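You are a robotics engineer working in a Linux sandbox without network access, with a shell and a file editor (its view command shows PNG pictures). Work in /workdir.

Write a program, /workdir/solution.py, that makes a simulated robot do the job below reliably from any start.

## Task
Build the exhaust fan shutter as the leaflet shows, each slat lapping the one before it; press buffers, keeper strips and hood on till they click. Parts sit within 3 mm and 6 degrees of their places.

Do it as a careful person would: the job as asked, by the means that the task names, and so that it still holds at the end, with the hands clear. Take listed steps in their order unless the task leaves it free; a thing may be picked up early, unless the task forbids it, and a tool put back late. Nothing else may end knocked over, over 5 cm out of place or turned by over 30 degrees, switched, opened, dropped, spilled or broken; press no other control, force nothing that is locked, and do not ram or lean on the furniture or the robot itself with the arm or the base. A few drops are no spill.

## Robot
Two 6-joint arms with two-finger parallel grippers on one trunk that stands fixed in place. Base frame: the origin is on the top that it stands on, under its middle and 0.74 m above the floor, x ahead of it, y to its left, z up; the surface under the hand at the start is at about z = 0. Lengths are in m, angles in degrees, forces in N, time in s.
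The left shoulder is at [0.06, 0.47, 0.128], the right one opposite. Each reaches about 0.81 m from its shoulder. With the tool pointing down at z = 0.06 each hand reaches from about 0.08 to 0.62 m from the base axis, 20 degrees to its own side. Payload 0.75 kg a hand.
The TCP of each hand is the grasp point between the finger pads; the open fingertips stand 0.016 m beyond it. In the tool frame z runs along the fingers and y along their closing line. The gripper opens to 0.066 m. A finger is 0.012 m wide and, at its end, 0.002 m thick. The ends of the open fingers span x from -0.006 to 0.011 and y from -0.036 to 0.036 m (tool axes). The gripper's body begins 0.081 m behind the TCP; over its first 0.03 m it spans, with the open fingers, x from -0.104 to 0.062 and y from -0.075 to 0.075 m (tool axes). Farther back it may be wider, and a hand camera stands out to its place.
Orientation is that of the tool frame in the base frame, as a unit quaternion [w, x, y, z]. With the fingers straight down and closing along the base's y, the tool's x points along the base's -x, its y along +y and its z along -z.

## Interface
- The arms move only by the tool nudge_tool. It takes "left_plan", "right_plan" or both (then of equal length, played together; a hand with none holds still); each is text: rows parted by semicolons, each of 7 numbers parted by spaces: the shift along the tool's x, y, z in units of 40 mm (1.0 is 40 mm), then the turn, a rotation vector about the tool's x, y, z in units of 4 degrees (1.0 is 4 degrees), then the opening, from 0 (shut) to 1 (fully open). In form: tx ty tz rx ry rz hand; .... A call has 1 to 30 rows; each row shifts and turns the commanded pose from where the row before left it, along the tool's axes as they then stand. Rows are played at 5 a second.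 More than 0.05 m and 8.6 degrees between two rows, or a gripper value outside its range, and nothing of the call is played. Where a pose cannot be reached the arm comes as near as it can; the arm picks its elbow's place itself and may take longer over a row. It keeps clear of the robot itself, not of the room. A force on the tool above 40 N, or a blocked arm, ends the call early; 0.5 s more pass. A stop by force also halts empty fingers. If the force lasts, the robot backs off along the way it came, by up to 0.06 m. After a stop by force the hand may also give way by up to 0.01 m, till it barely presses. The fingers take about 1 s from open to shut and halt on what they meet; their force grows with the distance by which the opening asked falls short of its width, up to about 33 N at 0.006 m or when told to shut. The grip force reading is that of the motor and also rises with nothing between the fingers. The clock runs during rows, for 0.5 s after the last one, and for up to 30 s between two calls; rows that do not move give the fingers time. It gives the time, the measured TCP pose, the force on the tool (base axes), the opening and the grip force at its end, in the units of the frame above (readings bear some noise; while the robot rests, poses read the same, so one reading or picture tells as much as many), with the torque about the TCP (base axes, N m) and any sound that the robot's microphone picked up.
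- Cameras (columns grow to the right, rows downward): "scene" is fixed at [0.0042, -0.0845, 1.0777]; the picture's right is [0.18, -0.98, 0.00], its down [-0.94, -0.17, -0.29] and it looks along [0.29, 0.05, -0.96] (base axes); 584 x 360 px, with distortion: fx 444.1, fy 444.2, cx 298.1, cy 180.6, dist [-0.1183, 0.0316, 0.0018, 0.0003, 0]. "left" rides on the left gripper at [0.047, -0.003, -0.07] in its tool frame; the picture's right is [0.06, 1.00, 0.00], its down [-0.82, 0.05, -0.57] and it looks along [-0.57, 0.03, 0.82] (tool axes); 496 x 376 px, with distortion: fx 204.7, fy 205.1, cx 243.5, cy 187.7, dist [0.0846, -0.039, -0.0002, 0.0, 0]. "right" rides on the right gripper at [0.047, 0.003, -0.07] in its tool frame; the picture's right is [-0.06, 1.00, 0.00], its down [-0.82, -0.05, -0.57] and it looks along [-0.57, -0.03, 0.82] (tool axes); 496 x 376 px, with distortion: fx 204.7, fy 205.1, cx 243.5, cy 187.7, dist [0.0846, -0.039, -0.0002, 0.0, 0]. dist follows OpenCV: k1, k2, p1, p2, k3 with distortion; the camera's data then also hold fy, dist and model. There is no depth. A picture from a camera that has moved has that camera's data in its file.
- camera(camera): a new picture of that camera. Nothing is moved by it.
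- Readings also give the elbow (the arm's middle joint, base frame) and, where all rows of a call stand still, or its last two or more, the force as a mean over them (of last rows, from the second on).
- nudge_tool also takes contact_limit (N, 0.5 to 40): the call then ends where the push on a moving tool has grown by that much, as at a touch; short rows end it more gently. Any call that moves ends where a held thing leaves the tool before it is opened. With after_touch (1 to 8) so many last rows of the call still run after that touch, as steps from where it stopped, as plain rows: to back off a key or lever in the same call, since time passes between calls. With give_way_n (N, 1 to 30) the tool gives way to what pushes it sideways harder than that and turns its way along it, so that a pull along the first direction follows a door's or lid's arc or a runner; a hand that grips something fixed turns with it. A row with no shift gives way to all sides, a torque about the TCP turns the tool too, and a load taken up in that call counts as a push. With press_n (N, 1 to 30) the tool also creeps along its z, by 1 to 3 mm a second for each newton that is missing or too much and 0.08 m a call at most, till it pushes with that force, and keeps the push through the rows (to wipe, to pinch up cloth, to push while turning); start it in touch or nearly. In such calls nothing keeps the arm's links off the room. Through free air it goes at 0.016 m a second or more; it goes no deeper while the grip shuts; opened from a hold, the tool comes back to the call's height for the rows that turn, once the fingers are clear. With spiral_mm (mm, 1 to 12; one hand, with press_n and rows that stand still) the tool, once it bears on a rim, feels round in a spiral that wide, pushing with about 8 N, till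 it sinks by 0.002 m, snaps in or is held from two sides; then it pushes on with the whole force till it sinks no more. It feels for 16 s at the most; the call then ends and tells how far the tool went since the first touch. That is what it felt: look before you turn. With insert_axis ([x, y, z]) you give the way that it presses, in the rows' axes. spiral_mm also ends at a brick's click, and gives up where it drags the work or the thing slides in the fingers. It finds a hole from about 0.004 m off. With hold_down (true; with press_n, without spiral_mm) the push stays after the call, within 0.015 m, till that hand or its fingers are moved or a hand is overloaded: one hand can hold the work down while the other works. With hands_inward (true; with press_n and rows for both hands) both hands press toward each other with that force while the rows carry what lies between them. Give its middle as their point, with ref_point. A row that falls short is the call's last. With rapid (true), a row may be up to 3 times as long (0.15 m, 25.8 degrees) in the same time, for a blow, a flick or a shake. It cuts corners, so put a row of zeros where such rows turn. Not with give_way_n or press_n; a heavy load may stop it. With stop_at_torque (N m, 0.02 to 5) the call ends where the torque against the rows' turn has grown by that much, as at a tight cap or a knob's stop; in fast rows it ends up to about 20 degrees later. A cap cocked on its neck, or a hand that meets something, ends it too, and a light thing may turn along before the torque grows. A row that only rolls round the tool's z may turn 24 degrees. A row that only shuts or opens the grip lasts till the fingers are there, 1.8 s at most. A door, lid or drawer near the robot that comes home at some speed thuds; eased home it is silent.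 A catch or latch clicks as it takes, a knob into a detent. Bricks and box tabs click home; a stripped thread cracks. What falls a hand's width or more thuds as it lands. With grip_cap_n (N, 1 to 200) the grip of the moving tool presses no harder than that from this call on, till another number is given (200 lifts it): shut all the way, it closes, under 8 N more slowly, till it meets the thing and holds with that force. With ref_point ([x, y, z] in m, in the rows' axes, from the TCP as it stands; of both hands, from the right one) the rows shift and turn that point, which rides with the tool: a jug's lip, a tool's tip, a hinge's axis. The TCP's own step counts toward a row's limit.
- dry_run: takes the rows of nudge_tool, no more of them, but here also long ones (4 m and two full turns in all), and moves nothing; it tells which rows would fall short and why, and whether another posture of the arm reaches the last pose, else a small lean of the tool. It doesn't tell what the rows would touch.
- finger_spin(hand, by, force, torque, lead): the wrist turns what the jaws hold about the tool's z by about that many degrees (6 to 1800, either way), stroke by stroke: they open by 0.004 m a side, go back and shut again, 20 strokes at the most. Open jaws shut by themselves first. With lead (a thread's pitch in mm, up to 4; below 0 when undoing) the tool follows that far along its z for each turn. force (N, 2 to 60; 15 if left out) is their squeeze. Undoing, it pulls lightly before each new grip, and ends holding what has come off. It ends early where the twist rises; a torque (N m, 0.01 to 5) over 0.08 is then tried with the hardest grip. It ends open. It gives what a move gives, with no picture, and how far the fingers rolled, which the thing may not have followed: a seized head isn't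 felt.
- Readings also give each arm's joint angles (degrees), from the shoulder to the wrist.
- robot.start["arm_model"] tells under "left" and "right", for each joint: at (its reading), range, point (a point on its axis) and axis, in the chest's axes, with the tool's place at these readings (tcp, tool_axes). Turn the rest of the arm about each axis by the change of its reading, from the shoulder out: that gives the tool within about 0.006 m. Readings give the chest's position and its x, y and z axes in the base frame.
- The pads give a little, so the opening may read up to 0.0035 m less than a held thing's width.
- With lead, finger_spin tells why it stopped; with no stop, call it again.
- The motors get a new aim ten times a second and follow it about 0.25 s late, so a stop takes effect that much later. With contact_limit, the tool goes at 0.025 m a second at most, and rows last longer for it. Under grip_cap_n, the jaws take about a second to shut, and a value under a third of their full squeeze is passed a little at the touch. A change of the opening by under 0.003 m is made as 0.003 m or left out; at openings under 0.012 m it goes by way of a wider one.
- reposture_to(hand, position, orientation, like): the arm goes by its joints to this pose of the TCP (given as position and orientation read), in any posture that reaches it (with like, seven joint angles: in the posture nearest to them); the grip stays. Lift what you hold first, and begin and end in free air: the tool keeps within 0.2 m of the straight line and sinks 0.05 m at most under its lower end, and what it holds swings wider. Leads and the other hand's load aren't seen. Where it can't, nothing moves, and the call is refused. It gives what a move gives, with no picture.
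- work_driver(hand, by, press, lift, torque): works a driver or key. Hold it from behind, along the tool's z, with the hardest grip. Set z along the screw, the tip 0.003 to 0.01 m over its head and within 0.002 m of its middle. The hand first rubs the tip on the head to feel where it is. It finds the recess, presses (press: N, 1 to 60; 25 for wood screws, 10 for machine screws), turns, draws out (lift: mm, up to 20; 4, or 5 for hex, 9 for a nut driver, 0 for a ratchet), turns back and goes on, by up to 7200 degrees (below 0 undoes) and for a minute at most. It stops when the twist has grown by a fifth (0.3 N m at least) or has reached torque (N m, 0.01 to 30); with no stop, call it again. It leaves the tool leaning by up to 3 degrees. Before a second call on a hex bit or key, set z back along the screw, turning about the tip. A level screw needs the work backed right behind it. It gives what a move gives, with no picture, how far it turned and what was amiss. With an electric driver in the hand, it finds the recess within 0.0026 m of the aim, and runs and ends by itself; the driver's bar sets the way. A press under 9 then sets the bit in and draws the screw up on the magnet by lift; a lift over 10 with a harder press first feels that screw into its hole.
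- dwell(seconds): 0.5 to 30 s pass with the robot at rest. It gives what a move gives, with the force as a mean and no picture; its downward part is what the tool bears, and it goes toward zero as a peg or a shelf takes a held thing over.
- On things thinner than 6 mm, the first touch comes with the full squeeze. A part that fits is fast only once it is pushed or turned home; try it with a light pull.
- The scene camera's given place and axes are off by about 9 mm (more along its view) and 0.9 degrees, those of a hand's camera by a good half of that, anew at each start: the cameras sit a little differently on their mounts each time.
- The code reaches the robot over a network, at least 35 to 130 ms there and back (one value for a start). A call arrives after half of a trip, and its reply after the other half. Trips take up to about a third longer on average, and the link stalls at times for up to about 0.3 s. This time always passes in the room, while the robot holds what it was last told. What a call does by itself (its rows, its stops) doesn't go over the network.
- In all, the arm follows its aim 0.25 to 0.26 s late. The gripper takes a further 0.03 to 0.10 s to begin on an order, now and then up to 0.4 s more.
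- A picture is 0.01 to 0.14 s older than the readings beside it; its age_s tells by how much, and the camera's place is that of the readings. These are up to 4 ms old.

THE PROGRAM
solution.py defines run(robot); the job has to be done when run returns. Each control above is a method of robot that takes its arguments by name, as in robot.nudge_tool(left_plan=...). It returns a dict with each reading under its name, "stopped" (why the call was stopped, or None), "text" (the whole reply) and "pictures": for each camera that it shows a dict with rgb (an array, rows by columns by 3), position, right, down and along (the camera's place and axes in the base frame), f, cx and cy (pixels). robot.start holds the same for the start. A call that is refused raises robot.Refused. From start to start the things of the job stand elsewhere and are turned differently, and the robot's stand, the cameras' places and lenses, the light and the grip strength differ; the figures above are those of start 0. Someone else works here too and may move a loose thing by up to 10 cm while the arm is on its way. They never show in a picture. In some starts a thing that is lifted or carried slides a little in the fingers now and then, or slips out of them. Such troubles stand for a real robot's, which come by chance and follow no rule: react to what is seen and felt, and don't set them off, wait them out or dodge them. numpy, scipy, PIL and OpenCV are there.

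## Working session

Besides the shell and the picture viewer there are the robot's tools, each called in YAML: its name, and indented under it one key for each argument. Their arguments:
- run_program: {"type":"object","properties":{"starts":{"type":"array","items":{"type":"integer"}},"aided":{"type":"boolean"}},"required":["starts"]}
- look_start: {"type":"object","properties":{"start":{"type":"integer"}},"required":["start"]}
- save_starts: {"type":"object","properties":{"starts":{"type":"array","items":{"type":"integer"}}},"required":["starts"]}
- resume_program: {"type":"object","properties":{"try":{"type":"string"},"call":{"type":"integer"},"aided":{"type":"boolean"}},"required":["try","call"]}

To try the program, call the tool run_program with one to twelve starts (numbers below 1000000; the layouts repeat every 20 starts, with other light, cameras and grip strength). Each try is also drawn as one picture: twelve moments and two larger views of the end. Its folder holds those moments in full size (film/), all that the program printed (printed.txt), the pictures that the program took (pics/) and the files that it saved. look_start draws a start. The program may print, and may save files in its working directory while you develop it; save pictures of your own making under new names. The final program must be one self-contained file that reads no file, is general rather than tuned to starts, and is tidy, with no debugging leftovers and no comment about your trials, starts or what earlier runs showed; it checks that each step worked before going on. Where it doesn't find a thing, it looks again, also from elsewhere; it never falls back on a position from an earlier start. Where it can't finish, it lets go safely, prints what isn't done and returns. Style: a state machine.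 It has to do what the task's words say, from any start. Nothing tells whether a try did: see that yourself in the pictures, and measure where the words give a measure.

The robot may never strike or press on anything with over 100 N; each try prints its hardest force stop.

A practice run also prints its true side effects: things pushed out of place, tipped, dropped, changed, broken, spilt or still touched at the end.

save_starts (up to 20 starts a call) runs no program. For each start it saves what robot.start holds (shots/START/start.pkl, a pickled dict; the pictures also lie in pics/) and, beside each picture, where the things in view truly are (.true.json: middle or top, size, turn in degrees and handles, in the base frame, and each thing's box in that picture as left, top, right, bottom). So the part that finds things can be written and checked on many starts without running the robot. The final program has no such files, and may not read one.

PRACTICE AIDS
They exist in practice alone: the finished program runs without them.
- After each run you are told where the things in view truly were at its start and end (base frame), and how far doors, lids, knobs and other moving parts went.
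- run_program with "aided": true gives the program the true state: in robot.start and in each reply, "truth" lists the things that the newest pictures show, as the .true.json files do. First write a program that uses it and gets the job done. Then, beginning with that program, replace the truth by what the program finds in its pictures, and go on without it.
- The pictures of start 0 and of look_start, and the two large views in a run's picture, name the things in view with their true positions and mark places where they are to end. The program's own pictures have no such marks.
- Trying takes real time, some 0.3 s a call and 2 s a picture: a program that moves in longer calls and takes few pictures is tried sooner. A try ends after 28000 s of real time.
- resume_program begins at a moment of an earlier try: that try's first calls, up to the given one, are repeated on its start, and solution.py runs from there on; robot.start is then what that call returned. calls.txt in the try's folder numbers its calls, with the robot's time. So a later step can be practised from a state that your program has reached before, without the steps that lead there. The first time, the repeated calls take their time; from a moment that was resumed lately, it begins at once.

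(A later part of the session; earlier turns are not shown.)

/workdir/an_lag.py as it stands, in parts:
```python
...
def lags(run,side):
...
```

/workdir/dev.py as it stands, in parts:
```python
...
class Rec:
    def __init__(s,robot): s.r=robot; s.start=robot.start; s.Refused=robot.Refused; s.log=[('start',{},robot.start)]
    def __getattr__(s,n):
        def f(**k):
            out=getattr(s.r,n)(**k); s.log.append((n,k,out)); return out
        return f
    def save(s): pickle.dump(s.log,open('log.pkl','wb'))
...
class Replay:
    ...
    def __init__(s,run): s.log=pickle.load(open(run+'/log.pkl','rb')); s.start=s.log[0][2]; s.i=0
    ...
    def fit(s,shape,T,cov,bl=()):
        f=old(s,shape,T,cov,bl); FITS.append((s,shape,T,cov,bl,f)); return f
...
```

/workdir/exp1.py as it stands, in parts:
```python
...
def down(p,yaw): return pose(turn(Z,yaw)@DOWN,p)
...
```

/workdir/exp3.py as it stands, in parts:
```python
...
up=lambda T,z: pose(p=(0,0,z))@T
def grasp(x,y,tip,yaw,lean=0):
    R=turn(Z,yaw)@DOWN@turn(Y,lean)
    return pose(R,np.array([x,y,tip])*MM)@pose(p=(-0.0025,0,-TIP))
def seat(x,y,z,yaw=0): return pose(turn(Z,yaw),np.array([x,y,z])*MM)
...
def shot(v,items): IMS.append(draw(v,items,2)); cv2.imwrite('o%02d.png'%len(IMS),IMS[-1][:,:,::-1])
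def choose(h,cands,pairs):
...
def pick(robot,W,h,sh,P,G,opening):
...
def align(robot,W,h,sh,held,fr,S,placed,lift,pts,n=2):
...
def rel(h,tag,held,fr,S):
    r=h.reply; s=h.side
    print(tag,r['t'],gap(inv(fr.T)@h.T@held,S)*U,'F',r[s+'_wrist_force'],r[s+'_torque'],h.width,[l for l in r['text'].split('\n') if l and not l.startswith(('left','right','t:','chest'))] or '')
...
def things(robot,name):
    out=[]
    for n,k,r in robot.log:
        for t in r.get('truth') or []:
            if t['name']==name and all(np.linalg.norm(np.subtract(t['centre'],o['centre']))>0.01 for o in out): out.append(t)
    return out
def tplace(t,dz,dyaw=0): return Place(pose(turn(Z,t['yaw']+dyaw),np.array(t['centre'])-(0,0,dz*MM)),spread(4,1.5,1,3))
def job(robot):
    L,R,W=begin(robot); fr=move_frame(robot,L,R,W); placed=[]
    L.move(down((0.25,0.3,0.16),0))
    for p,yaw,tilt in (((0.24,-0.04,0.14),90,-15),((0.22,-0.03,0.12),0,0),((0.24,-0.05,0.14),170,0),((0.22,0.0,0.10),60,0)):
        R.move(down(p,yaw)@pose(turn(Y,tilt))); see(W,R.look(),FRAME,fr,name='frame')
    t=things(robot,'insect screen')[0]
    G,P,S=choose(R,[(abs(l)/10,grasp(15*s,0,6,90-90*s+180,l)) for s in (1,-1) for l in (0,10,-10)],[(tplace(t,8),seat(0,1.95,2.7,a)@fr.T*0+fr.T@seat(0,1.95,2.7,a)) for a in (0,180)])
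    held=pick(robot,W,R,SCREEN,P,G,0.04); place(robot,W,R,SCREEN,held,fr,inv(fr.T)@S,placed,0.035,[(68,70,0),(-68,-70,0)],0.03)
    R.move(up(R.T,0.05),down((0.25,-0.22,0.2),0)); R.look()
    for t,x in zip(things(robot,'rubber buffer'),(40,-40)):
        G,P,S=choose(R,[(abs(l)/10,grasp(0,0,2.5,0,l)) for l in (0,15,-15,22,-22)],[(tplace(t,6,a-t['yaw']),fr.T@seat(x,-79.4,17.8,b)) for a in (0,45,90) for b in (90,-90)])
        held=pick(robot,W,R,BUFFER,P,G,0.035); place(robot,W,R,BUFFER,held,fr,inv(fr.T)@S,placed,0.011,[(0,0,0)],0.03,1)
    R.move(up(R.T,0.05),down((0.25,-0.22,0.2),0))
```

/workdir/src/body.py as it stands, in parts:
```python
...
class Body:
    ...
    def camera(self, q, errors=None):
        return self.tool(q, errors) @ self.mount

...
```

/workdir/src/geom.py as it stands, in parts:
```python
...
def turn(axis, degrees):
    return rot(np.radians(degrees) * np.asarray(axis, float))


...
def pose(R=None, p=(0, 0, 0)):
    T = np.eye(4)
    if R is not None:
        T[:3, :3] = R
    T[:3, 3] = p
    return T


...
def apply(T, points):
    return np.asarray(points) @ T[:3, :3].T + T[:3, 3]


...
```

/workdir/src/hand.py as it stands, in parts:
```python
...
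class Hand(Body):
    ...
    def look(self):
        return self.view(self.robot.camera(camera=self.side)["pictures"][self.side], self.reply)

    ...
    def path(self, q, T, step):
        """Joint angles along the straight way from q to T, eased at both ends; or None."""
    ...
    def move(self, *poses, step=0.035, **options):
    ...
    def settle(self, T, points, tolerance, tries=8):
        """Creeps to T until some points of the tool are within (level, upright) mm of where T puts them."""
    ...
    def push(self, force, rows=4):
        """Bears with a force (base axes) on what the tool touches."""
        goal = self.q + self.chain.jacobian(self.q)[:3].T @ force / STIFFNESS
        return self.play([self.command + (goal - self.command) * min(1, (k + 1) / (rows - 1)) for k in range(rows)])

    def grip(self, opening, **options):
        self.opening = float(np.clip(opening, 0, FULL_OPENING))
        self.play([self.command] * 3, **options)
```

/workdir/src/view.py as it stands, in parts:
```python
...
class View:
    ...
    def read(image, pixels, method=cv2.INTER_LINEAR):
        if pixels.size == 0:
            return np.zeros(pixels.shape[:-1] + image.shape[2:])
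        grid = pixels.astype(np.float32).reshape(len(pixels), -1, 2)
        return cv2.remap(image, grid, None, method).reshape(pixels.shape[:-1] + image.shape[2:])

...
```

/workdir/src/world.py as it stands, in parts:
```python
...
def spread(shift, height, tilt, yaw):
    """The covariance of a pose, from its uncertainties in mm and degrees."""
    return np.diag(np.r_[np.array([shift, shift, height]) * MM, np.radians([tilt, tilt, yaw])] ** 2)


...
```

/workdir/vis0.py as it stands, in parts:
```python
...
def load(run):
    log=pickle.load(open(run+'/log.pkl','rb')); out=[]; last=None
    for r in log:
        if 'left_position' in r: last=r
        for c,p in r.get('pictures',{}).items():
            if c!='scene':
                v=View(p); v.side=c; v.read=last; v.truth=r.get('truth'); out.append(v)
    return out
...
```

```bash
cd /workdir; cat > an_l2.py <<'E'
from an_lag import *
np.set_printoptions(precision=2,formatter={'float':lambda x:'%6.2f'%x})
for side in ('left','right'):
    O=lags(sys.argv[1],side)[1:]; print(side,O[0]['w'])
    dc=np.degrees([o['cs'][-1]-o['cs'][0] for o in O]); dq=np.degrees([o['q']-o['q0'] for o in O]); lag=np.degrees([o['cs'][-1]-o['q'] for o in O]); n=np.array([len(o['cs'])-1 for o in O])
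    for m in sorted(set(n)):
        f=lambda fn:np.array([fn(j) for j in range(6)])
        print(m,'+',f(lambda j:lag[(n==m)&(dc[:,j]>.1),j].mean()),'sd',f(lambda j:lag[(n==m)&(dc[:,j]>.1),j].std()))
        print(m,'-',f(lambda j:lag[(n==m)&(dc[:,j]<-.1),j].mean()),'sd',f(lambda j:lag[(n==m)&(dc[:,j]<-.1),j].std()),'idle',f(lambda j:np.sqrt((dq[(n==m)&(abs(dc[:,j])<.06),j]**2).mean())))
E
python an_l2.py runs/012_start1
```

```text
left [  0.00   5.33   3.05   0.01  -0.01   0.00]
2 + [  0.12   0.60  -0.27   0.45   0.91  -0.24] sd [  0.21   0.18   0.34   0.09   0.35   0.21]
2 - [ -0.30  -0.64  -1.06   0.02   0.10  -0.60] sd [  0.23   0.17   0.43   0.24   0.46   0.07] idle [  0.14   0.15   0.03   0.12   0.17   0.25]
6 + [  0.13   0.60  -0.22   0.44   1.01  -0.09] sd [  0.24   0.06   0.27   0.19   0.36   0.13]
6 - [ -0.50  -0.65  -1.18   0.04   0.47  -0.39] sd [  0.08   0.13   0.17   0.16   0.33   0.12] idle [  0.13   0.15   0.14   0.26   0.29   0.18]
12 + [  0.16   0.67  -0.49   0.42   0.76  -0.04] sd [  0.18   0.12   0.35   0.16   0.39   0.18]
12 - [ -0.31  -0.70  -1.05  -0.05   0.75  -0.39] sd [  0.25   0.18   0.36   0.14   0.44   0.26] idle [  0.07   0.15   0.18   0.17   0.30   0.13]
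24 + [  0.11   0.69  -0.41   0.32   0.79  -0.11] sd [  0.21   0.15   0.39   0.05   0.42   0.18]
24 - [ -0.31  -0.85  -1.17  -0.02   0.72  -0.46] sd [  0.18   0.22   0.25   0.14   0.26   0.12] idle [  0.14   0.29   0.10   0.19   0.26   0.20]
right [  0.00   5.70   3.06  -0.00  -0.01   0.00]
2 + [ -0.01   0.44   0.09   0.16   0.10  -0.08] sd [  0.11   0.11   0.26   0.14   0.38   0.28]
2 - [ -0.19  -1.09  -0.74  -0.21  -0.35  -0.36] sd [  0.19   0.16   0.24   0.18   0.46   0.27] idle [  0.08   0.09   0.12   0.22   0.23   0.16]
6 + [  0.06   0.63   0.12   0.20   0.31  -0.01] sd [  0.20   0.17   0.33   0.24   0.33   0.29]
6 - [ -0.34  -1.17  -0.77  -0.12  -0.16  -0.59] sd [  0.13   0.15   0.20   0.19   0.43   0.16] idle [  0.07   0.15   0.24   0.13   0.27   0.22]
12 + [  0.08   0.56  -0.01   0.05   0.12   0.08] sd [  0.19   0.20   0.20   0.19   0.53   0.27]
12 - [ -0.26  -1.02  -0.72  -0.23  -0.17  -0.34] sd [  0.12   0.11   0.11   0.17   0.45   0.33] idle [  0.16   0.18   0.24   0.17   0.26   0.25]
24 + [  0.06   0.49   0.06   0.27  -0.30  -0.09] sd [  0.21   0.15   0.08   0.31   0.37   0.29]
24 - [ -0.14  -0.95  -0.74  -0.16  -0.23  -0.27] sd [  0.20   0.19   0.20   0.21   0.34   0.41] idle [  0.11   0.23   0.18   0.15   0.25   0.30]
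```

```bash
cd /workdir; cat > plot.py <<'E'
import numpy as np,cv2
def plot(series,W=1500,H=170,lim=None):
    ims=[]
    for S in series:
        im=np.full((H,W,3),255,np.uint8); ys=np.concatenate([s[1] for s in S]); xs=np.concatenate([s[0] for s in S]); lo,hi=lim or (ys.min()-1e-6,ys.max()+1e-6)
        f=lambda x,y:(int(50+(x-xs.min())/(np.ptp(xs)+1e-9)*(W-60)),int(H-8-(y-lo)/(hi-lo)*(H-16)))
        if lo<0<hi: cv2.line(im,f(xs.min(),0),f(xs.max(),0),(200,200,200))
        for x,y,c,*line in S:
            for a,b in zip(x,y): cv2.circle(im,f(a,b),3,c,-1)
            if line: cv2.polylines(im,[np.array([f(a,b) for a,b in zip(x,y)])],False,c)
        cv2.putText(im,'%.2f'%hi,(0,14),0,.45,0);cv2.putText(im,'%.2f'%lo,(0,H-4),0,.45,0); im[-1]=0; ims.append(im)
    cv2.imwrite('/workdir/v/m.png',np.vstack(ims)[:,:,::-1])
E
cat > an_l3.py <<'E'
from an_lag import *
from plot import plot
O=lags(sys.argv[1],sys.argv[2])[1:]
dc=np.degrees([o['cs'][-1]-o['cs'][0] for o in O]); q=np.degrees([o['q'] for o in O]); lag=np.degrees([o['cs'][-1]-o['q'] for o in O]); k=np.arange(len(O))
plot([[(k,lag[:,j],(190,190,190),1),(k[dc[:,j]>.1],lag[dc[:,j]>.1,j],(255,0,0)),(k[dc[:,j]<-.1],lag[dc[:,j]<-.1,j],(0,0,255))] for j in range(6)]+[[(q[:,j],lag[:,j],(190,190,190)),(q[dc[:,j]>.1,j],lag[dc[:,j]>.1,j],(255,0,0)),(q[dc[:,j]<-.1,j],lag[dc[:,j]<-.1,j],(0,0,255))] for j in (2,4)],1300,130)
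E
python an_l3.py runs/012_start1 right
```

```text
(no output)
```

View /workdir/v/m.png

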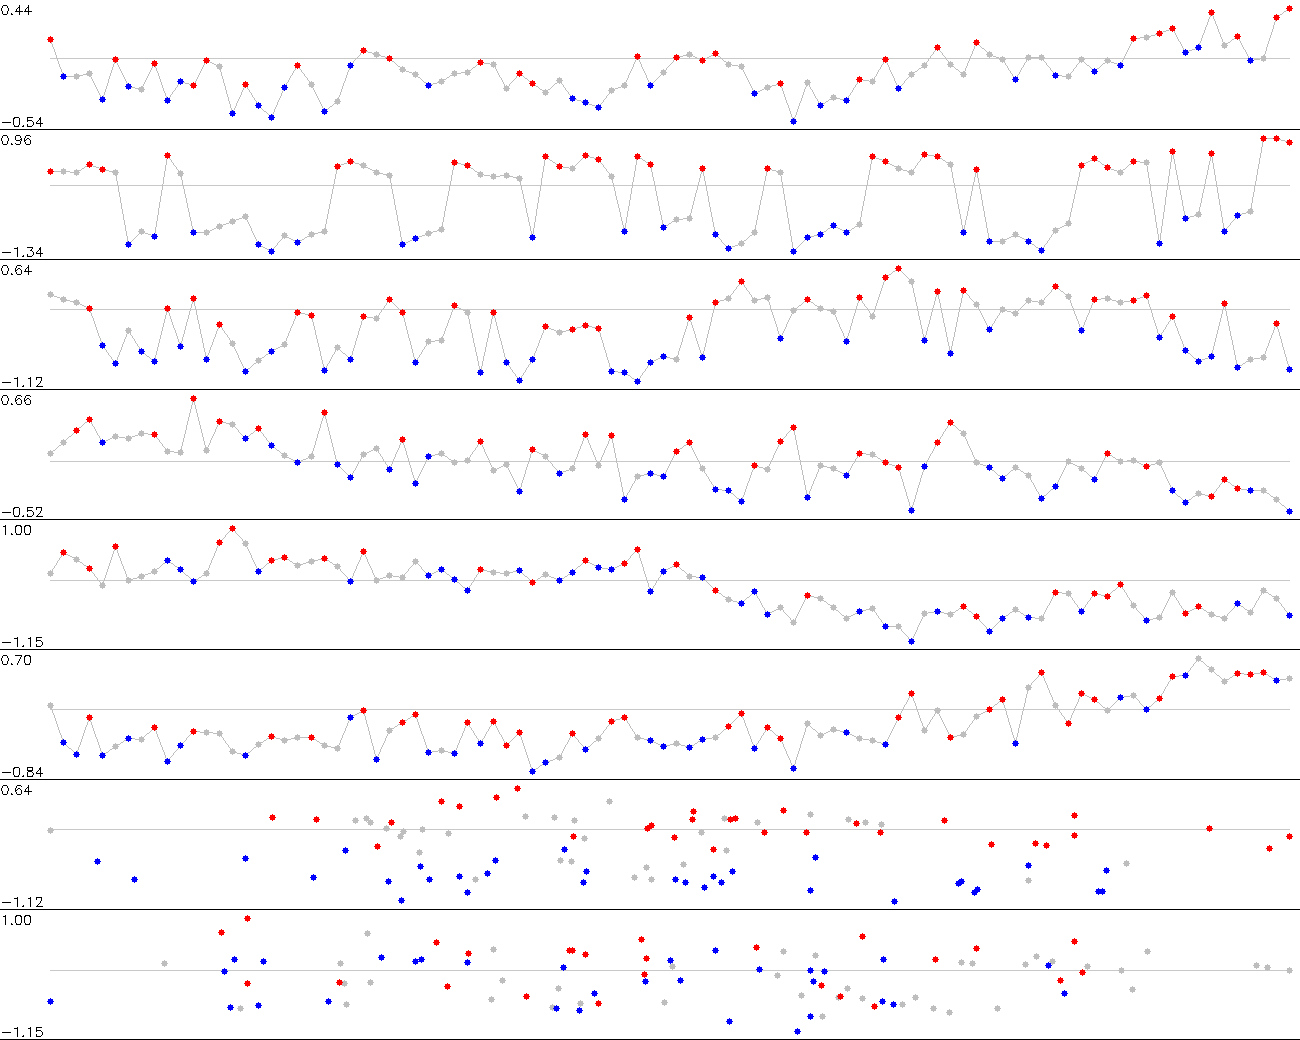

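```bash
cd /workdir; cat > exp2.py <<'E'
from exp1 import *
def job(robot):
    z='0 0 0 0 0 0 1'
    row=lambda i,v:' '.join(['%g'%(v if k==i else 0) for k in range(6)]+['1'])
    def go(a,b): robot.nudge_tool(left_plan=';'.join(a),right_plan=';'.join(b))
    for k in range(24): s=(-1)**k; go([row(5,2*s)],[row(0,0.5*s)])
    for k in range(24): s=(-1)**k; go([row(5,0.25*s)],[row(0,0.1*s)])
    for k in range(10): go([row(5,0.25*(-1)**j) for j in range(30)],[row(0,0.1*(-1)**j) for j in range(30)])
    for k in range(24): go([row(5,0.03)],[row(0,0.01)])
    print(robot.dry_run(left_plan=row(5,1))['text'])
E
```

```text
(no output)
```

run_program:
  starts: [1]
  aided: true

```text
start 1: the program ran to its end; ended at 121 s after 83 calls; force stops 0; side effects: none; picture: runs/013_start1/film.png
truly, at the start (base frame, m): shutter frame middle [0.259, 0.019, 0.022], turned -9.0 degrees; shutter slat middle [0.175, 0.256, 0.024], turned -93.0 degrees; shutter slat middle [0.239, 0.253, 0.024], turned -93.0 degrees; shutter slat middle [0.302, 0.249, 0.024], turned -93.0 degrees; shutter slat middle [0.366, 0.246, 0.024], turned -93.0 degrees; shutter slat middle [0.43, 0.243, 0.024], turned -93.0 degrees; insect screen middle [0.315, -0.205, 0.024], turned -90.0 degrees; rubber buffer middle [0.172, -0.2, 0.015], turned -166.0 degrees; rubber buffer middle [0.153, -0.253, 0.006], turned 3.0 degrees; keeper strip middle [0.275, -0.317, 0.015], turned -90.0 degrees; keeper strip middle [0.282, -0.451, 0.011], turned -15.0 degrees; rain hood middle [0.425, -0.225, 0.027], turned -90.0 degrees; leaflet middle [0.59, 0.003, 0.133], turned -88.0 degrees; trim board middle [0.3, -0.255, 0.008], turned -90.0 degrees; slat board middle [0.303, 0.249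, 0.011], turned -93.0 degrees; brown plug middle [0.475, -0.268, 0.006], turned 0.0 degrees
truly, at the end (base frame, m): shutter frame middle [0.259, 0.019, 0.022], turned -9.0 degrees; shutter slat middle [0.175, 0.256, 0.024], turned -93.0 degrees; shutter slat middle [0.239, 0.253, 0.024], turned -93.0 degrees; shutter slat middle [0.302, 0.249, 0.024], turned -93.0 degrees; shutter slat middle [0.366, 0.246, 0.024], turned -93.0 degrees; shutter slat middle [0.43, 0.243, 0.024], turned -93.0 degrees; insect screen middle [0.315, -0.205, 0.024], turned -90.0 degrees; rubber buffer middle [0.172, -0.2, 0.015], turned -166.0 degrees; rubber buffer middle [0.153, -0.253, 0.006], turned 3.0 degrees; keeper strip middle [0.275, -0.317, 0.015], turned -90.0 degrees; keeper strip middle [0.282, -0.451, 0.011], turned -15.0 degrees; rain hood middle [0.425, -0.225, 0.027], turned -90.0 degrees; leaflet middle [0.59, 0.003, 0.133], turned -88.0 degrees; trim board middle [0.3, -0.255, 0.008], turned -90.0 degrees; slat board middle [0.303, 0.249, 0.011], turned -93.0 degrees; brown plug middle [0.475, -0.268, 0.006], turned 0.0 degrees
every row is in reach
```

```bash
cd /workdir; cat > an_l4.py <<'E'
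from an_lag import *
from plot import plot
S=[]
for side,js in (('left',(5,0,2,4)),('right',(0,2,3,4,5))):
    O=lags(sys.argv[1],side)
    dc=np.degrees([o['cs'][-1]-o['cs'][-2] for o in O]); lag=np.degrees([o['cs'][-1]-o['q'] for o in O]); k=np.arange(len(O))
    S+=[[(k,lag[:,j],(190,190,190),1),(k[dc[:,j]>.01],lag[dc[:,j]>.01,j],(255,0,0)),(k[dc[:,j]<-.01],lag[dc[:,j]<-.01,j],(0,0,255))] for j in js]
plot(S,1300,110)
E
python an_l4.py runs/013_start1
```

```text
(no output)
```

View /workdir/v/m.png

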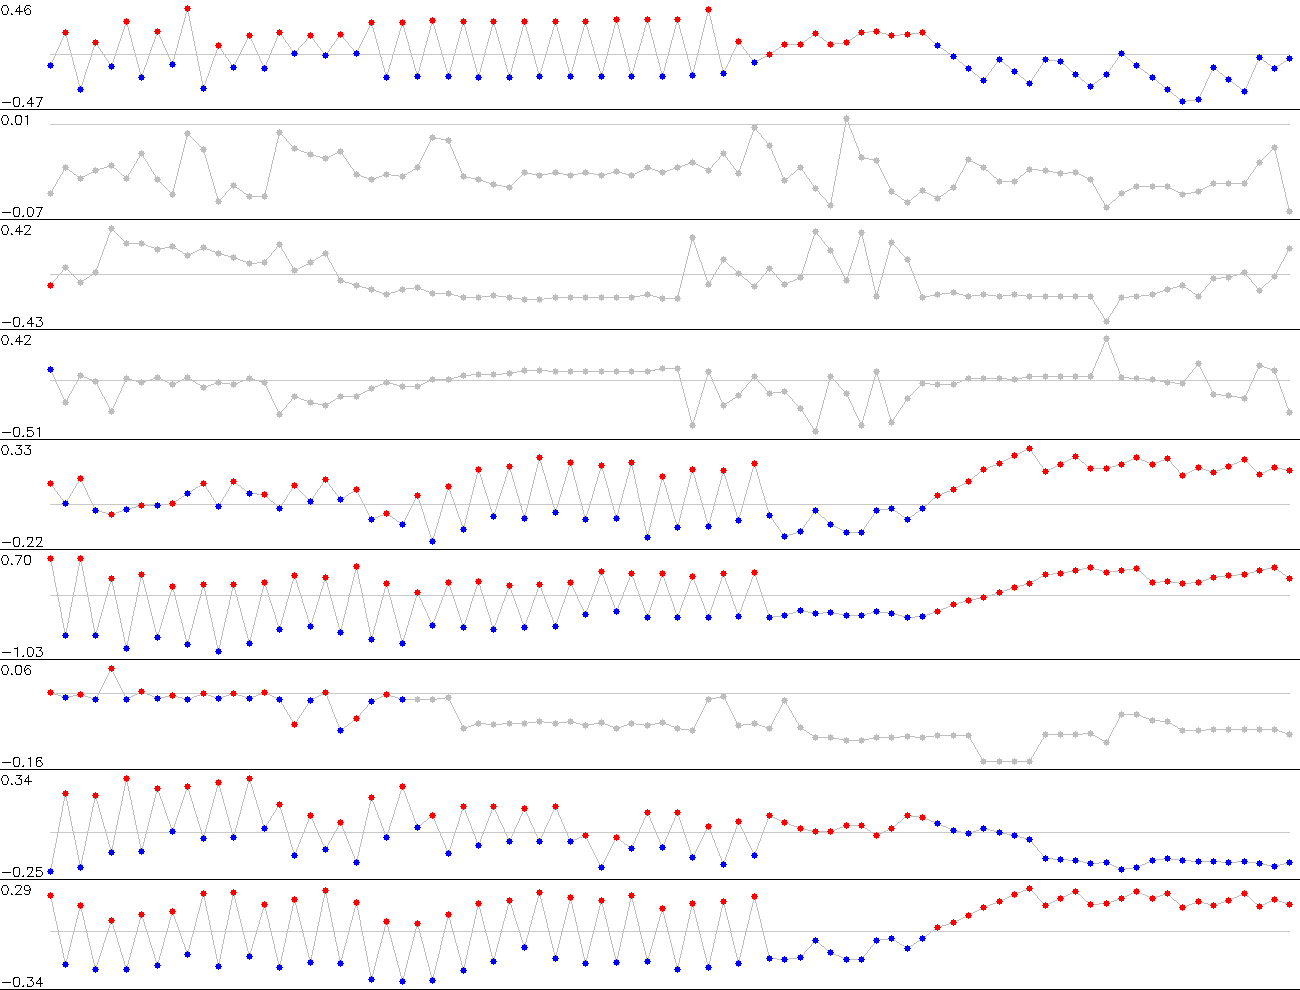

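```bash
cd /workdir; cat > exp2.py <<'E'
from exp1 import *
def job(robot):
    row=lambda i,v:' '.join(['%g'%(v if k==i else 0) for k in range(6)]+['1'])
    def go(a): robot.nudge_tool(left_plan=';'.join(a),right_plan=';'.join(a))
    for i,v in ((0,0),(0,0.002),(0,0.02),(2,0.02),(5,0.005),(5,0.05),(5,0.25),(3,0.02)):
        for k in range(8): go([row(i,v*(-1)**k)])
        for k in range(6): go([row(i,v*(-1)**j) for j in range(10)])
E
cat > an_l4.py <<'E'
from an_lag import *
from plot import plot
S=[]
for side in ('left','right'):
    O=lags(sys.argv[1],side)
    lag=np.degrees([o['cs'][-1]-o['q'] for o in O]); k=np.arange(len(O))
    S+=[[(k,lag[:,j],(190,190,190),1),(k[k%14<8],lag[k%14<8,j],(255,0,0))] for j in (0,1,2,3,4)]
plot(S,1300,100,(-.7,.7))
E
```

```text
(no output)
```

run_program:
  starts: [1]
  aided: true

```text
start 1: the program ran to its end; ended at 171 s after 112 calls; force stops 0; side effects: none; picture: runs/014_start1/film.png
truly, at the start (base frame, m): shutter frame middle [0.259, 0.019, 0.022], turned -9.0 degrees; shutter slat middle [0.175, 0.256, 0.024], turned -93.0 degrees; shutter slat middle [0.239, 0.253, 0.024], turned -93.0 degrees; shutter slat middle [0.302, 0.249, 0.024], turned -93.0 degrees; shutter slat middle [0.366, 0.246, 0.024], turned -93.0 degrees; shutter slat middle [0.43, 0.243, 0.024], turned -93.0 degrees; insect screen middle [0.315, -0.205, 0.024], turned -90.0 degrees; rubber buffer middle [0.172, -0.2, 0.015], turned -166.0 degrees; rubber buffer middle [0.153, -0.253, 0.006], turned 3.0 degrees; keeper strip middle [0.275, -0.317, 0.015], turned -90.0 degrees; keeper strip middle [0.282, -0.451, 0.011], turned -15.0 degrees; rain hood middle [0.425, -0.225, 0.027], turned -90.0 degrees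; leaflet middle [0.59, 0.003, 0.133], turned -88.0 degrees; trim board middle [0.3, -0.255, 0.008], turned -90.0 degrees; slat board middle [0.303, 0.249, 0.011], turned -93.0 degrees; brown plug middle [0.475, -0.268, 0.006], turned 0.0 degrees
truly, at the end (base frame, m): shutter frame middle [0.259, 0.019, 0.022], turned -9.0 degrees; shutter slat middle [0.175, 0.256, 0.024], turned -93.0 degrees; shutter slat middle [0.239, 0.253, 0.024], turned -93.0 degrees; shutter slat middle [0.302, 0.249, 0.024], turned -93.0 degrees; shutter slat middle [0.366, 0.246, 0.024], turned -93.0 degrees; shutter slat middle [0.43, 0.243, 0.024], turned -93.0 degrees; insect screen middle [0.315, -0.205, 0.024], turned -90.0 degrees; rubber buffer middle [0.172, -0.2, 0.015], turned -166.0 degrees; rubber buffer middle [0.153, -0.253, 0.006], turned 3.0 degrees; keeper strip middle [0.275, -0.317, 0.015], turned -90.0 degrees; keeper strip middle [0.282, -0.451, 0.011], turned -15.0 degrees; rain hood middle [0.425, -0.225, 0.027], turned -90.0 degrees; leaflet middle [0.59, 0.003, 0.133], turned -88.0 degrees; trim board middle [0.3, -0.255, 0.008], turned -90.0 degrees; slat board middle [0.303, 0.249, 0.011], turned -93.0 degrees; brown plug middle [0.475, -0.268, 0.006], turned 0.0 degrees
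```

```bash
cd /workdir; python an_l4.py runs/014_start1
```

```text
(no output)
```

View /workdir/v/m.png

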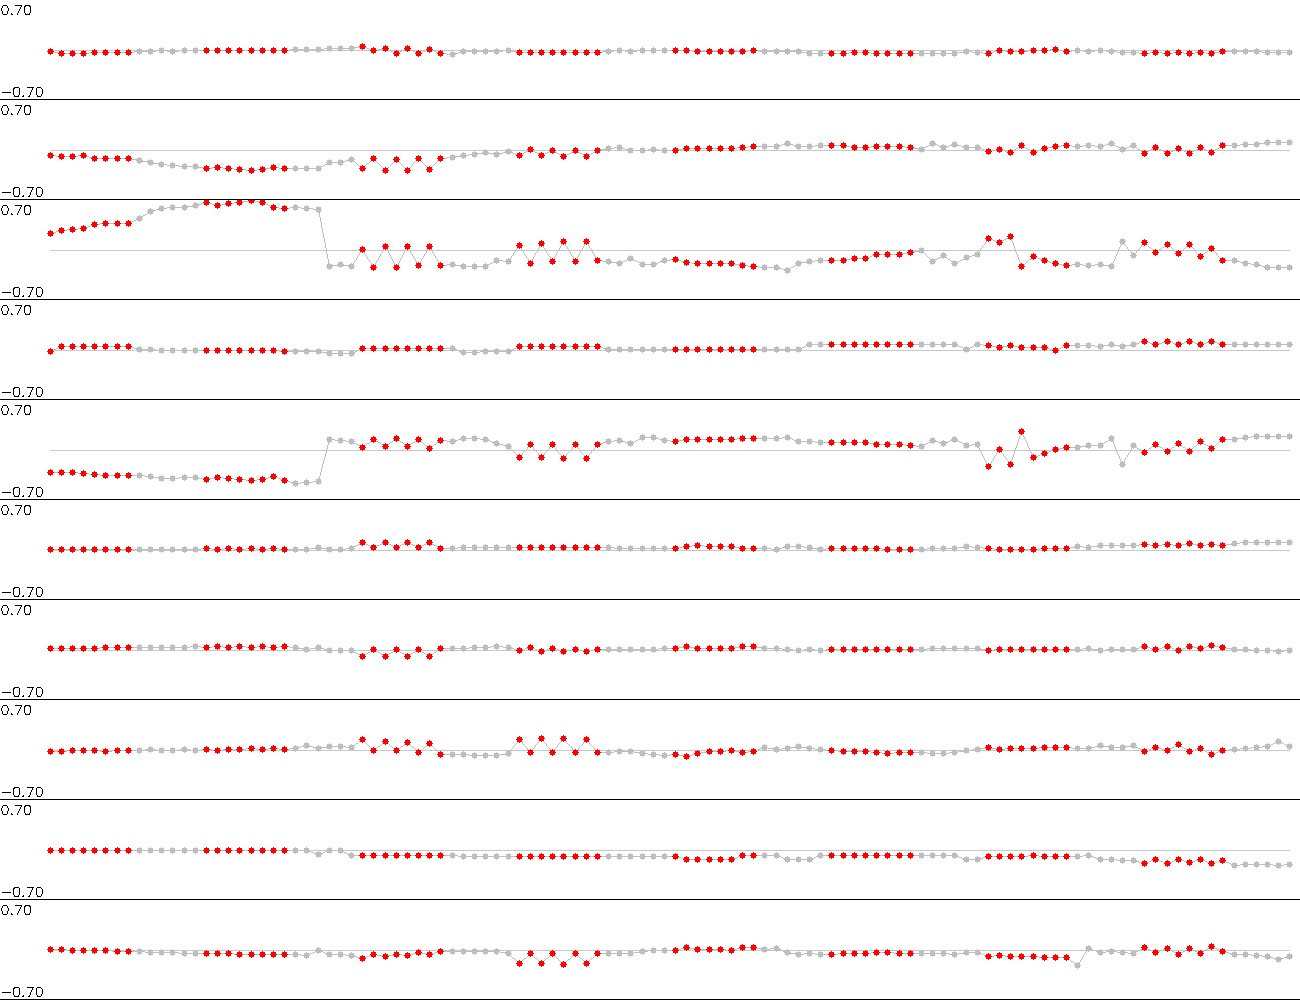

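```bash
cd /workdir; head -5 runs/011_start7/calls.txt | cut -c1-150; tail -3 runs/011_start7/calls.txt | cut -c1-150; python - <<'E'
s=open('dev.py').read()
s=s.replace("""    def __init__(s,robot): s.r=robot; s.start=robot.start; s.Refused=robot.Refused; s.log=[('start',{},robot.start)]
    def __getattr__(s,n):
        def f(**k):
            out=getattr(s.r,n)(**k); s.log.append((n,k,out)); return out""","""    def __init__(s,robot,run=None,upto=0):
        s.old=pickle.load(open('/workdir/runs/'+run+'/log.pkl','rb'))[:upto+1] if run else []
        s.r=robot; s.start=s.old[0][2] if run else robot.start; s.Refused=robot.Refused; s.log=[('start',{},s.start)]
    def __getattr__(s,n):
        def f(**k):
            i=len(s.log)
            if i<len(s.old):
                assert s.old[i][0]==n,(i,n); out=s.old[i][2]
                if i==len(s.old)-1: print('=====RESUMED',out.get('t'),s.r.start.get('t'))
            else: out=getattr(s.r,n)(**k)
            s.log.append((n,k,out)); return out""")
open('dev.py','w').write(s)
s=open('exp3.py').read()
s=s[:s.rindex("    R.move(up(R.T,0.05),down((0.25,-0.22,0.2),0))")]
s+='''    R.move(down((0.22,-0.05,0.15),90),down((0.25,-0.3,0.16),0))
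    global place
    def place(robot,W,h,sh,held,fr,S,placed,lift,pts,opening,press=0,drop=0.0):
        h.move(up(h.T,max(0,0.11-h.T[2,3])),up(fr.T@S@inv(held),lift+0.035))
        held=align(robot,W,h,sh,held,fr,S,placed,lift,pts,1)
        T=fr.T@S@inv(held); P=apply(held,np.array(pts)*MM)
        for k in range(12):
            z=max(drop,gap(h.T,T)[2]-0.003)
            h.settle(up(T,z),P,(0.6,0.6),1); rel(h,'in %.1f'%(z*1e3),held,fr,S)
            if h.reply[h.side+'_wrist_force'][2]>7 or gap(h.T,T)[2]<drop+0.0008: break
        if press:
            F=10
            for k in range(7):
                h.push(-F*Z); rel(h,'push %d'%F,held,fr,S); got=h.reply[h.side+'_wrist_force'][2]
                if got>30 or h.reply['stopped']: break
                F+=min(8,33-got)
        h.push(0*Z); h.grip(opening); rel(h,'open',held,fr,S)
        h.move(up(h.T,0.05),step=0.012); v=h.look(); C=inv(h.camera(v.q))
        f=v.fit(sh,C@fr.T@S,spread(2,2,3,2),[(FRAME,C@fr.T)]+[(s,C@fr.T@T) for s,T in placed]); print('  seated m%.2f'%f.match,gap(inv(C@fr.T)@f.T,S)*U)
        shot(v,[(sh,f.T)]); placed.append((sh,inv(C@fr.T)@f.T))
    for i,t in enumerate(things(robot,'shutter slat')):
        S=pose(turn(X,-3),(0,POCKETS[i]*MM,0.0268+0.001))@pose(p=(0,-0.0154,0.0044))
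        G,P,S=choose(L,[(abs(l)/10,grasp(25*s,0,-6,90-90*s+180,l)) for s in (1,-1) for l in (0,10,-10)],[(tplace(t,0),fr.T@S)])
        held=pick(robot,W,L,SLAT,P,G,0.052); place(robot,W,L,SLAT,held,fr,inv(fr.T)@S,placed,0.011,[(80,15.4,-4.4),(-80,15.4,-4.4)],0.045,0,0.004)
    L.move(down((0.25,0.3,0.16),0))
    for t,x in zip(things(robot,'keeper strip'),(81,-81)):
        G,P,S=choose(R,[(abs(l)/10,grasp(30*s,0,3,90-90*s+180,l)) for s in (1,-1) for l in (0,10,-10,20,-20)],[(tplace(t,6,90),fr.T@seat(x,0,33,b)) for b in (90,-90)])
        held=pick(robot,W,R,KEEPER,P,G,0.04); place(robot,W,R,KEEPER,held,fr,inv(fr.T)@S,placed,0.012,[(80,0,0),(-80,0,0)],0.035,1)
    t=things(robot,'rain hood')[0]
    G,P,S=choose(R,[(abs(l)/10,grasp(15*s,0,2.5,90-90*s+180,l)) for s in (1,-1) for l in (0,10,-10,20,-20)],[(tplace(t,18),fr.T@seat(0,86.2,33))])
    held=pick(robot,W,R,HOOD,P,G,0.04); place(robot,W,R,HOOD,held,fr,inv(fr.T)@S,placed,0.012,[(45,0,0),(-45,0,0)],0.035,1)
    R.move(down((0.25,-0.1,0.2),90))
'''
s=s.replace("    global place\n","").replace("def job(robot):\n","def job(robot):\n    global place\n")
open('exp3.py','w').write(s)
E
cat > solution.py <<'E'
import sys; sys.path.insert(0,'/workdir')
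import exp3 as E
def run(robot):
    r=E.Rec(robot,'011_start7',156)
    try: E.job(r)
    finally: r.save()
E
```

```text
1 2.1 s nudge_tool
2 3.5 s nudge_tool
3 3.6 s camera
4 7.2 s nudge_tool
5 7.2 s camera
154 208.4 s nudge_tool
155 210.2 s nudge_tool
156 210.3 s camera
```

resume_program:
  try: "runs/011_start7"
  call: 156
  aided: true

```text
start 7: the program ran to its end; ended at 525 s after 239 calls; force stops 1, the hardest at 50 N; side effects: none; picture: runs/015_start7/film.png
truly, at the start (base frame, m): shutter frame middle [0.285, 0.072, 0.022], turned -101.0 degrees; shutter slat middle [0.198, 0.308, 0.024], turned -92.0 degrees; shutter slat middle [0.262, 0.306, 0.024], turned -92.0 degrees; shutter slat middle [0.326, 0.305, 0.024], turned -92.0 degrees; shutter slat middle [0.39, 0.303, 0.024], turned -92.0 degrees; shutter slat middle [0.454, 0.301, 0.024], turned -92.0 degrees; insect screen middle [0.365, -0.155, 0.024], turned -90.0 degrees; rubber buffer middle [0.263, -0.091, 0.015], turned -37.0 degrees; keeper strip middle [0.263, -0.416, 0.006], turned -58.0 degrees; keeper strip middle [0.254, -0.315, 0.015], turned -84.0 degrees; rain hood middle [0.475, -0.175, 0.027], turned -90.0 degrees; trim board middle [0.35, -0.205, 0.008], turned -90.0 degrees; brown plug middle [0.525, -0.218, 0.006], turned 0.0 degrees; slat board middle [0.326, 0.305, 0.011], turned -92.0 degrees; yellow plug middle [0.554, -0.218, 0.006], turned 0.0 degrees; brown lead middle [0.525, -0.345, 0.003]
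truly, at the end (base frame, m): shutter frame middle [0.224, 0.032, 0.022], turned 179.0 degrees; shutter slat middle [0.224, 0.094, 0.034], turned 179.0 degrees; shutter slat middle [0.224, 0.066, 0.033], turned 179.0 degrees; shutter slat middle [0.223, 0.038, 0.033], turned 179.0 degrees; shutter slat middle [0.224, 0.01, 0.033], turned 179.0 degrees; shutter slat middle [0.222, -0.018, 0.036], turned 179.0 degrees; insect screen middle [0.223, 0.031, 0.012], turned 179.0 degrees; keeper strip middle [0.155, -0.05, 0.042], turned -8.0 degrees; keeper strip middle [0.305, 0.034, 0.049], turned -1.0 degrees; rain hood middle [0.225, -0.055, 0.063], turned -179.0 degrees; slat board middle [0.326, 0.305, 0.011], turned -92.0 degrees; trim board middle [0.351, -0.205, 0.008], turned -90.0 degrees; brown plug middle [0.525, -0.218, 0.006], turned 0.0 degrees; yellow plug middle [0.554, -0.218, 0.006], turned 0.0 degrees; orange work shirt middle [0.552, 0.542, 0.044], its own corners (two of the hem, then the upper outer ends) [[0.56, 0.448, 0.003], [0.533, 0.552, 0.002], [0.681, 0.461, 0.012], [0.493, 0.473, 0.001]], the middle of its top edge [0.584, 0.652, 0.004], 12% lying open; brown lead middle [0.525, -0.345, 0.003]
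.0168 ['stops so far: 1, the hardest at 50 N']
push 10 469.6 [-1.   0.6  8.2 -0.1  1.1 -0.4] F [-1.9, -4.5, 9.6] [0.17, -0.01, -0.01] 0.0168 ['stops so far: 1, the hardest at 50 N']
push 18 471.0 [-1.   0.6  8.2 -0.1  1.2 -0.4] F [-0.7, -3.5, 16.5] [0.16, 0.01, -0.05] 0.0168 ['stops so far: 1, the hardest at 50 N']
push 26 472.4 [-0.9  0.8  8.2  0.   1.1 -0.4] F [-2.3, -1.3, 22.7] [0.08, 0.02, -0.08] 0.0168 ['stops so far: 1, the hardest at 50 N']
push 34 473.7 [-0.8  0.8  8.2  0.   1.1 -0.4] F [0.2, -1.6, 30.9] [-0.1, 0.0, -0.02] 0.0168 ['stops so far: 1, the hardest at 50 N']
open 477.4 [-0.9  0.4  7.9 -0.   1.2 -0.4] F [1.2, 1.6, 0.0] [-0.07, 0.03, 0.01] 0.0348 ['stops so far: 1, the hardest at 50 N']
  seated m0.95 [ 0.7 -0.3  7.8 -0.8  0.1 -0.6]
  see far n248 m0.95 w0.91 c0.99 s0.6 [-1.7 -0.4  1.2 -0.3  0.1 -0.2] 
  see near n292 m0.93 w0.82 c0.99 s0.4 [ 0.   0.1  0.1 -0.2  0.   0. ] 
down t 491.8 [-0.3 -0.5 -0.8 -0.4 -0.4  0. ] F [1.8, 1.5, -0.5] w 0.0398 0.0  ['stops so far: 1, the hardest at 50 N']
grip t 493.4 [-0.6 -0.5  0.1 -0.3 -0.4  0. ] F [1.7, 2.0, -0.4] w 0.017 32.6  ['stops so far: 1, the hardest at 50 N']
  held n288 m0.91 w0.75 c0.93 [ 0.6  0.5  0.2  0.2 -0.8  1.2]
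  held n291 m0.93 w0.84 c0.97 [ 0.2  0.1 -0.  -0.1  0.1 -0. ]
  see frame n32 m0.52 w0.05 c0.00 s2.0 [-1.3 -0.8  0.7  0.1 -0.2  0. ] REJ
  settle True 6 [ 0.5  0.2 -0.2 -0.   0.3 -0.1]
  held n282 m0.91 w0.80 c0.99 [ 0.2  0.  -0.2  0.6  2.5 -0.6]
  see frame n26 m0.37 w0.00 c0.00 s2.1 [ 0.1  1.  -1.1 -0.2  0.1 -0. ] REJ
in 9.5 509.1 [-0.5 -0.2 12.3  1.1 -0.6  0.6] F [0.5, -1.0, 12.7] [-0.02, 0.33, -0.01] 0.017 ['stops so far: 1, the hardest at 50 N']
push 10 510.5 [-0.6 -0.2 12.3  1.1 -0.5  0.7] F [1.1, 1.1, 12.2] [0.01, 0.22, -0.03] 0.017 ['stops so far: 1, the hardest at 50 N']
push 18 511.9 [-0.6 -0.1 12.3  0.9 -0.5  0.9] F [2.1, 0.7, 17.4] [-0.01, 0.09, -0.03] 0.017 ['stops so far: 1, the hardest at 50 N']
push 26 513.3 [-0.6  0.1 12.3  0.9 -0.4  0.9] F [1.7, 0.0, 23.6] [0.02, -0.07, 0.0] 0.017 ['stops so far: 1, the hardest at 50 N']
push 34 514.7 [-0.6  0.3 12.2  0.9 -0.5  1.1] F [1.0, 0.3, 29.9] [0.07, -0.03, -0.06] 0.017 ['stops so far: 1, the hardest at 50 N']
push 37 516.1 [-0.8  0.6 12.2  1.  -0.5  1.3] F [-0.3, -2.2, 30.2] [0.13, -0.05, -0.06] 0.017 ['stops so far: 1, the hardest at 50 N']
open 519.7 [-0.7  0.9 12.2  0.9 -0.6  1.7] F [0.1, -0.4, -0.7] [0.08, -0.02, 0.02] 0.035 ['stops so far: 1, the hardest at 50 N']
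  seated m0.93 [-0.4  0.7 11.5 -8.9 -1.6  1.8]
```

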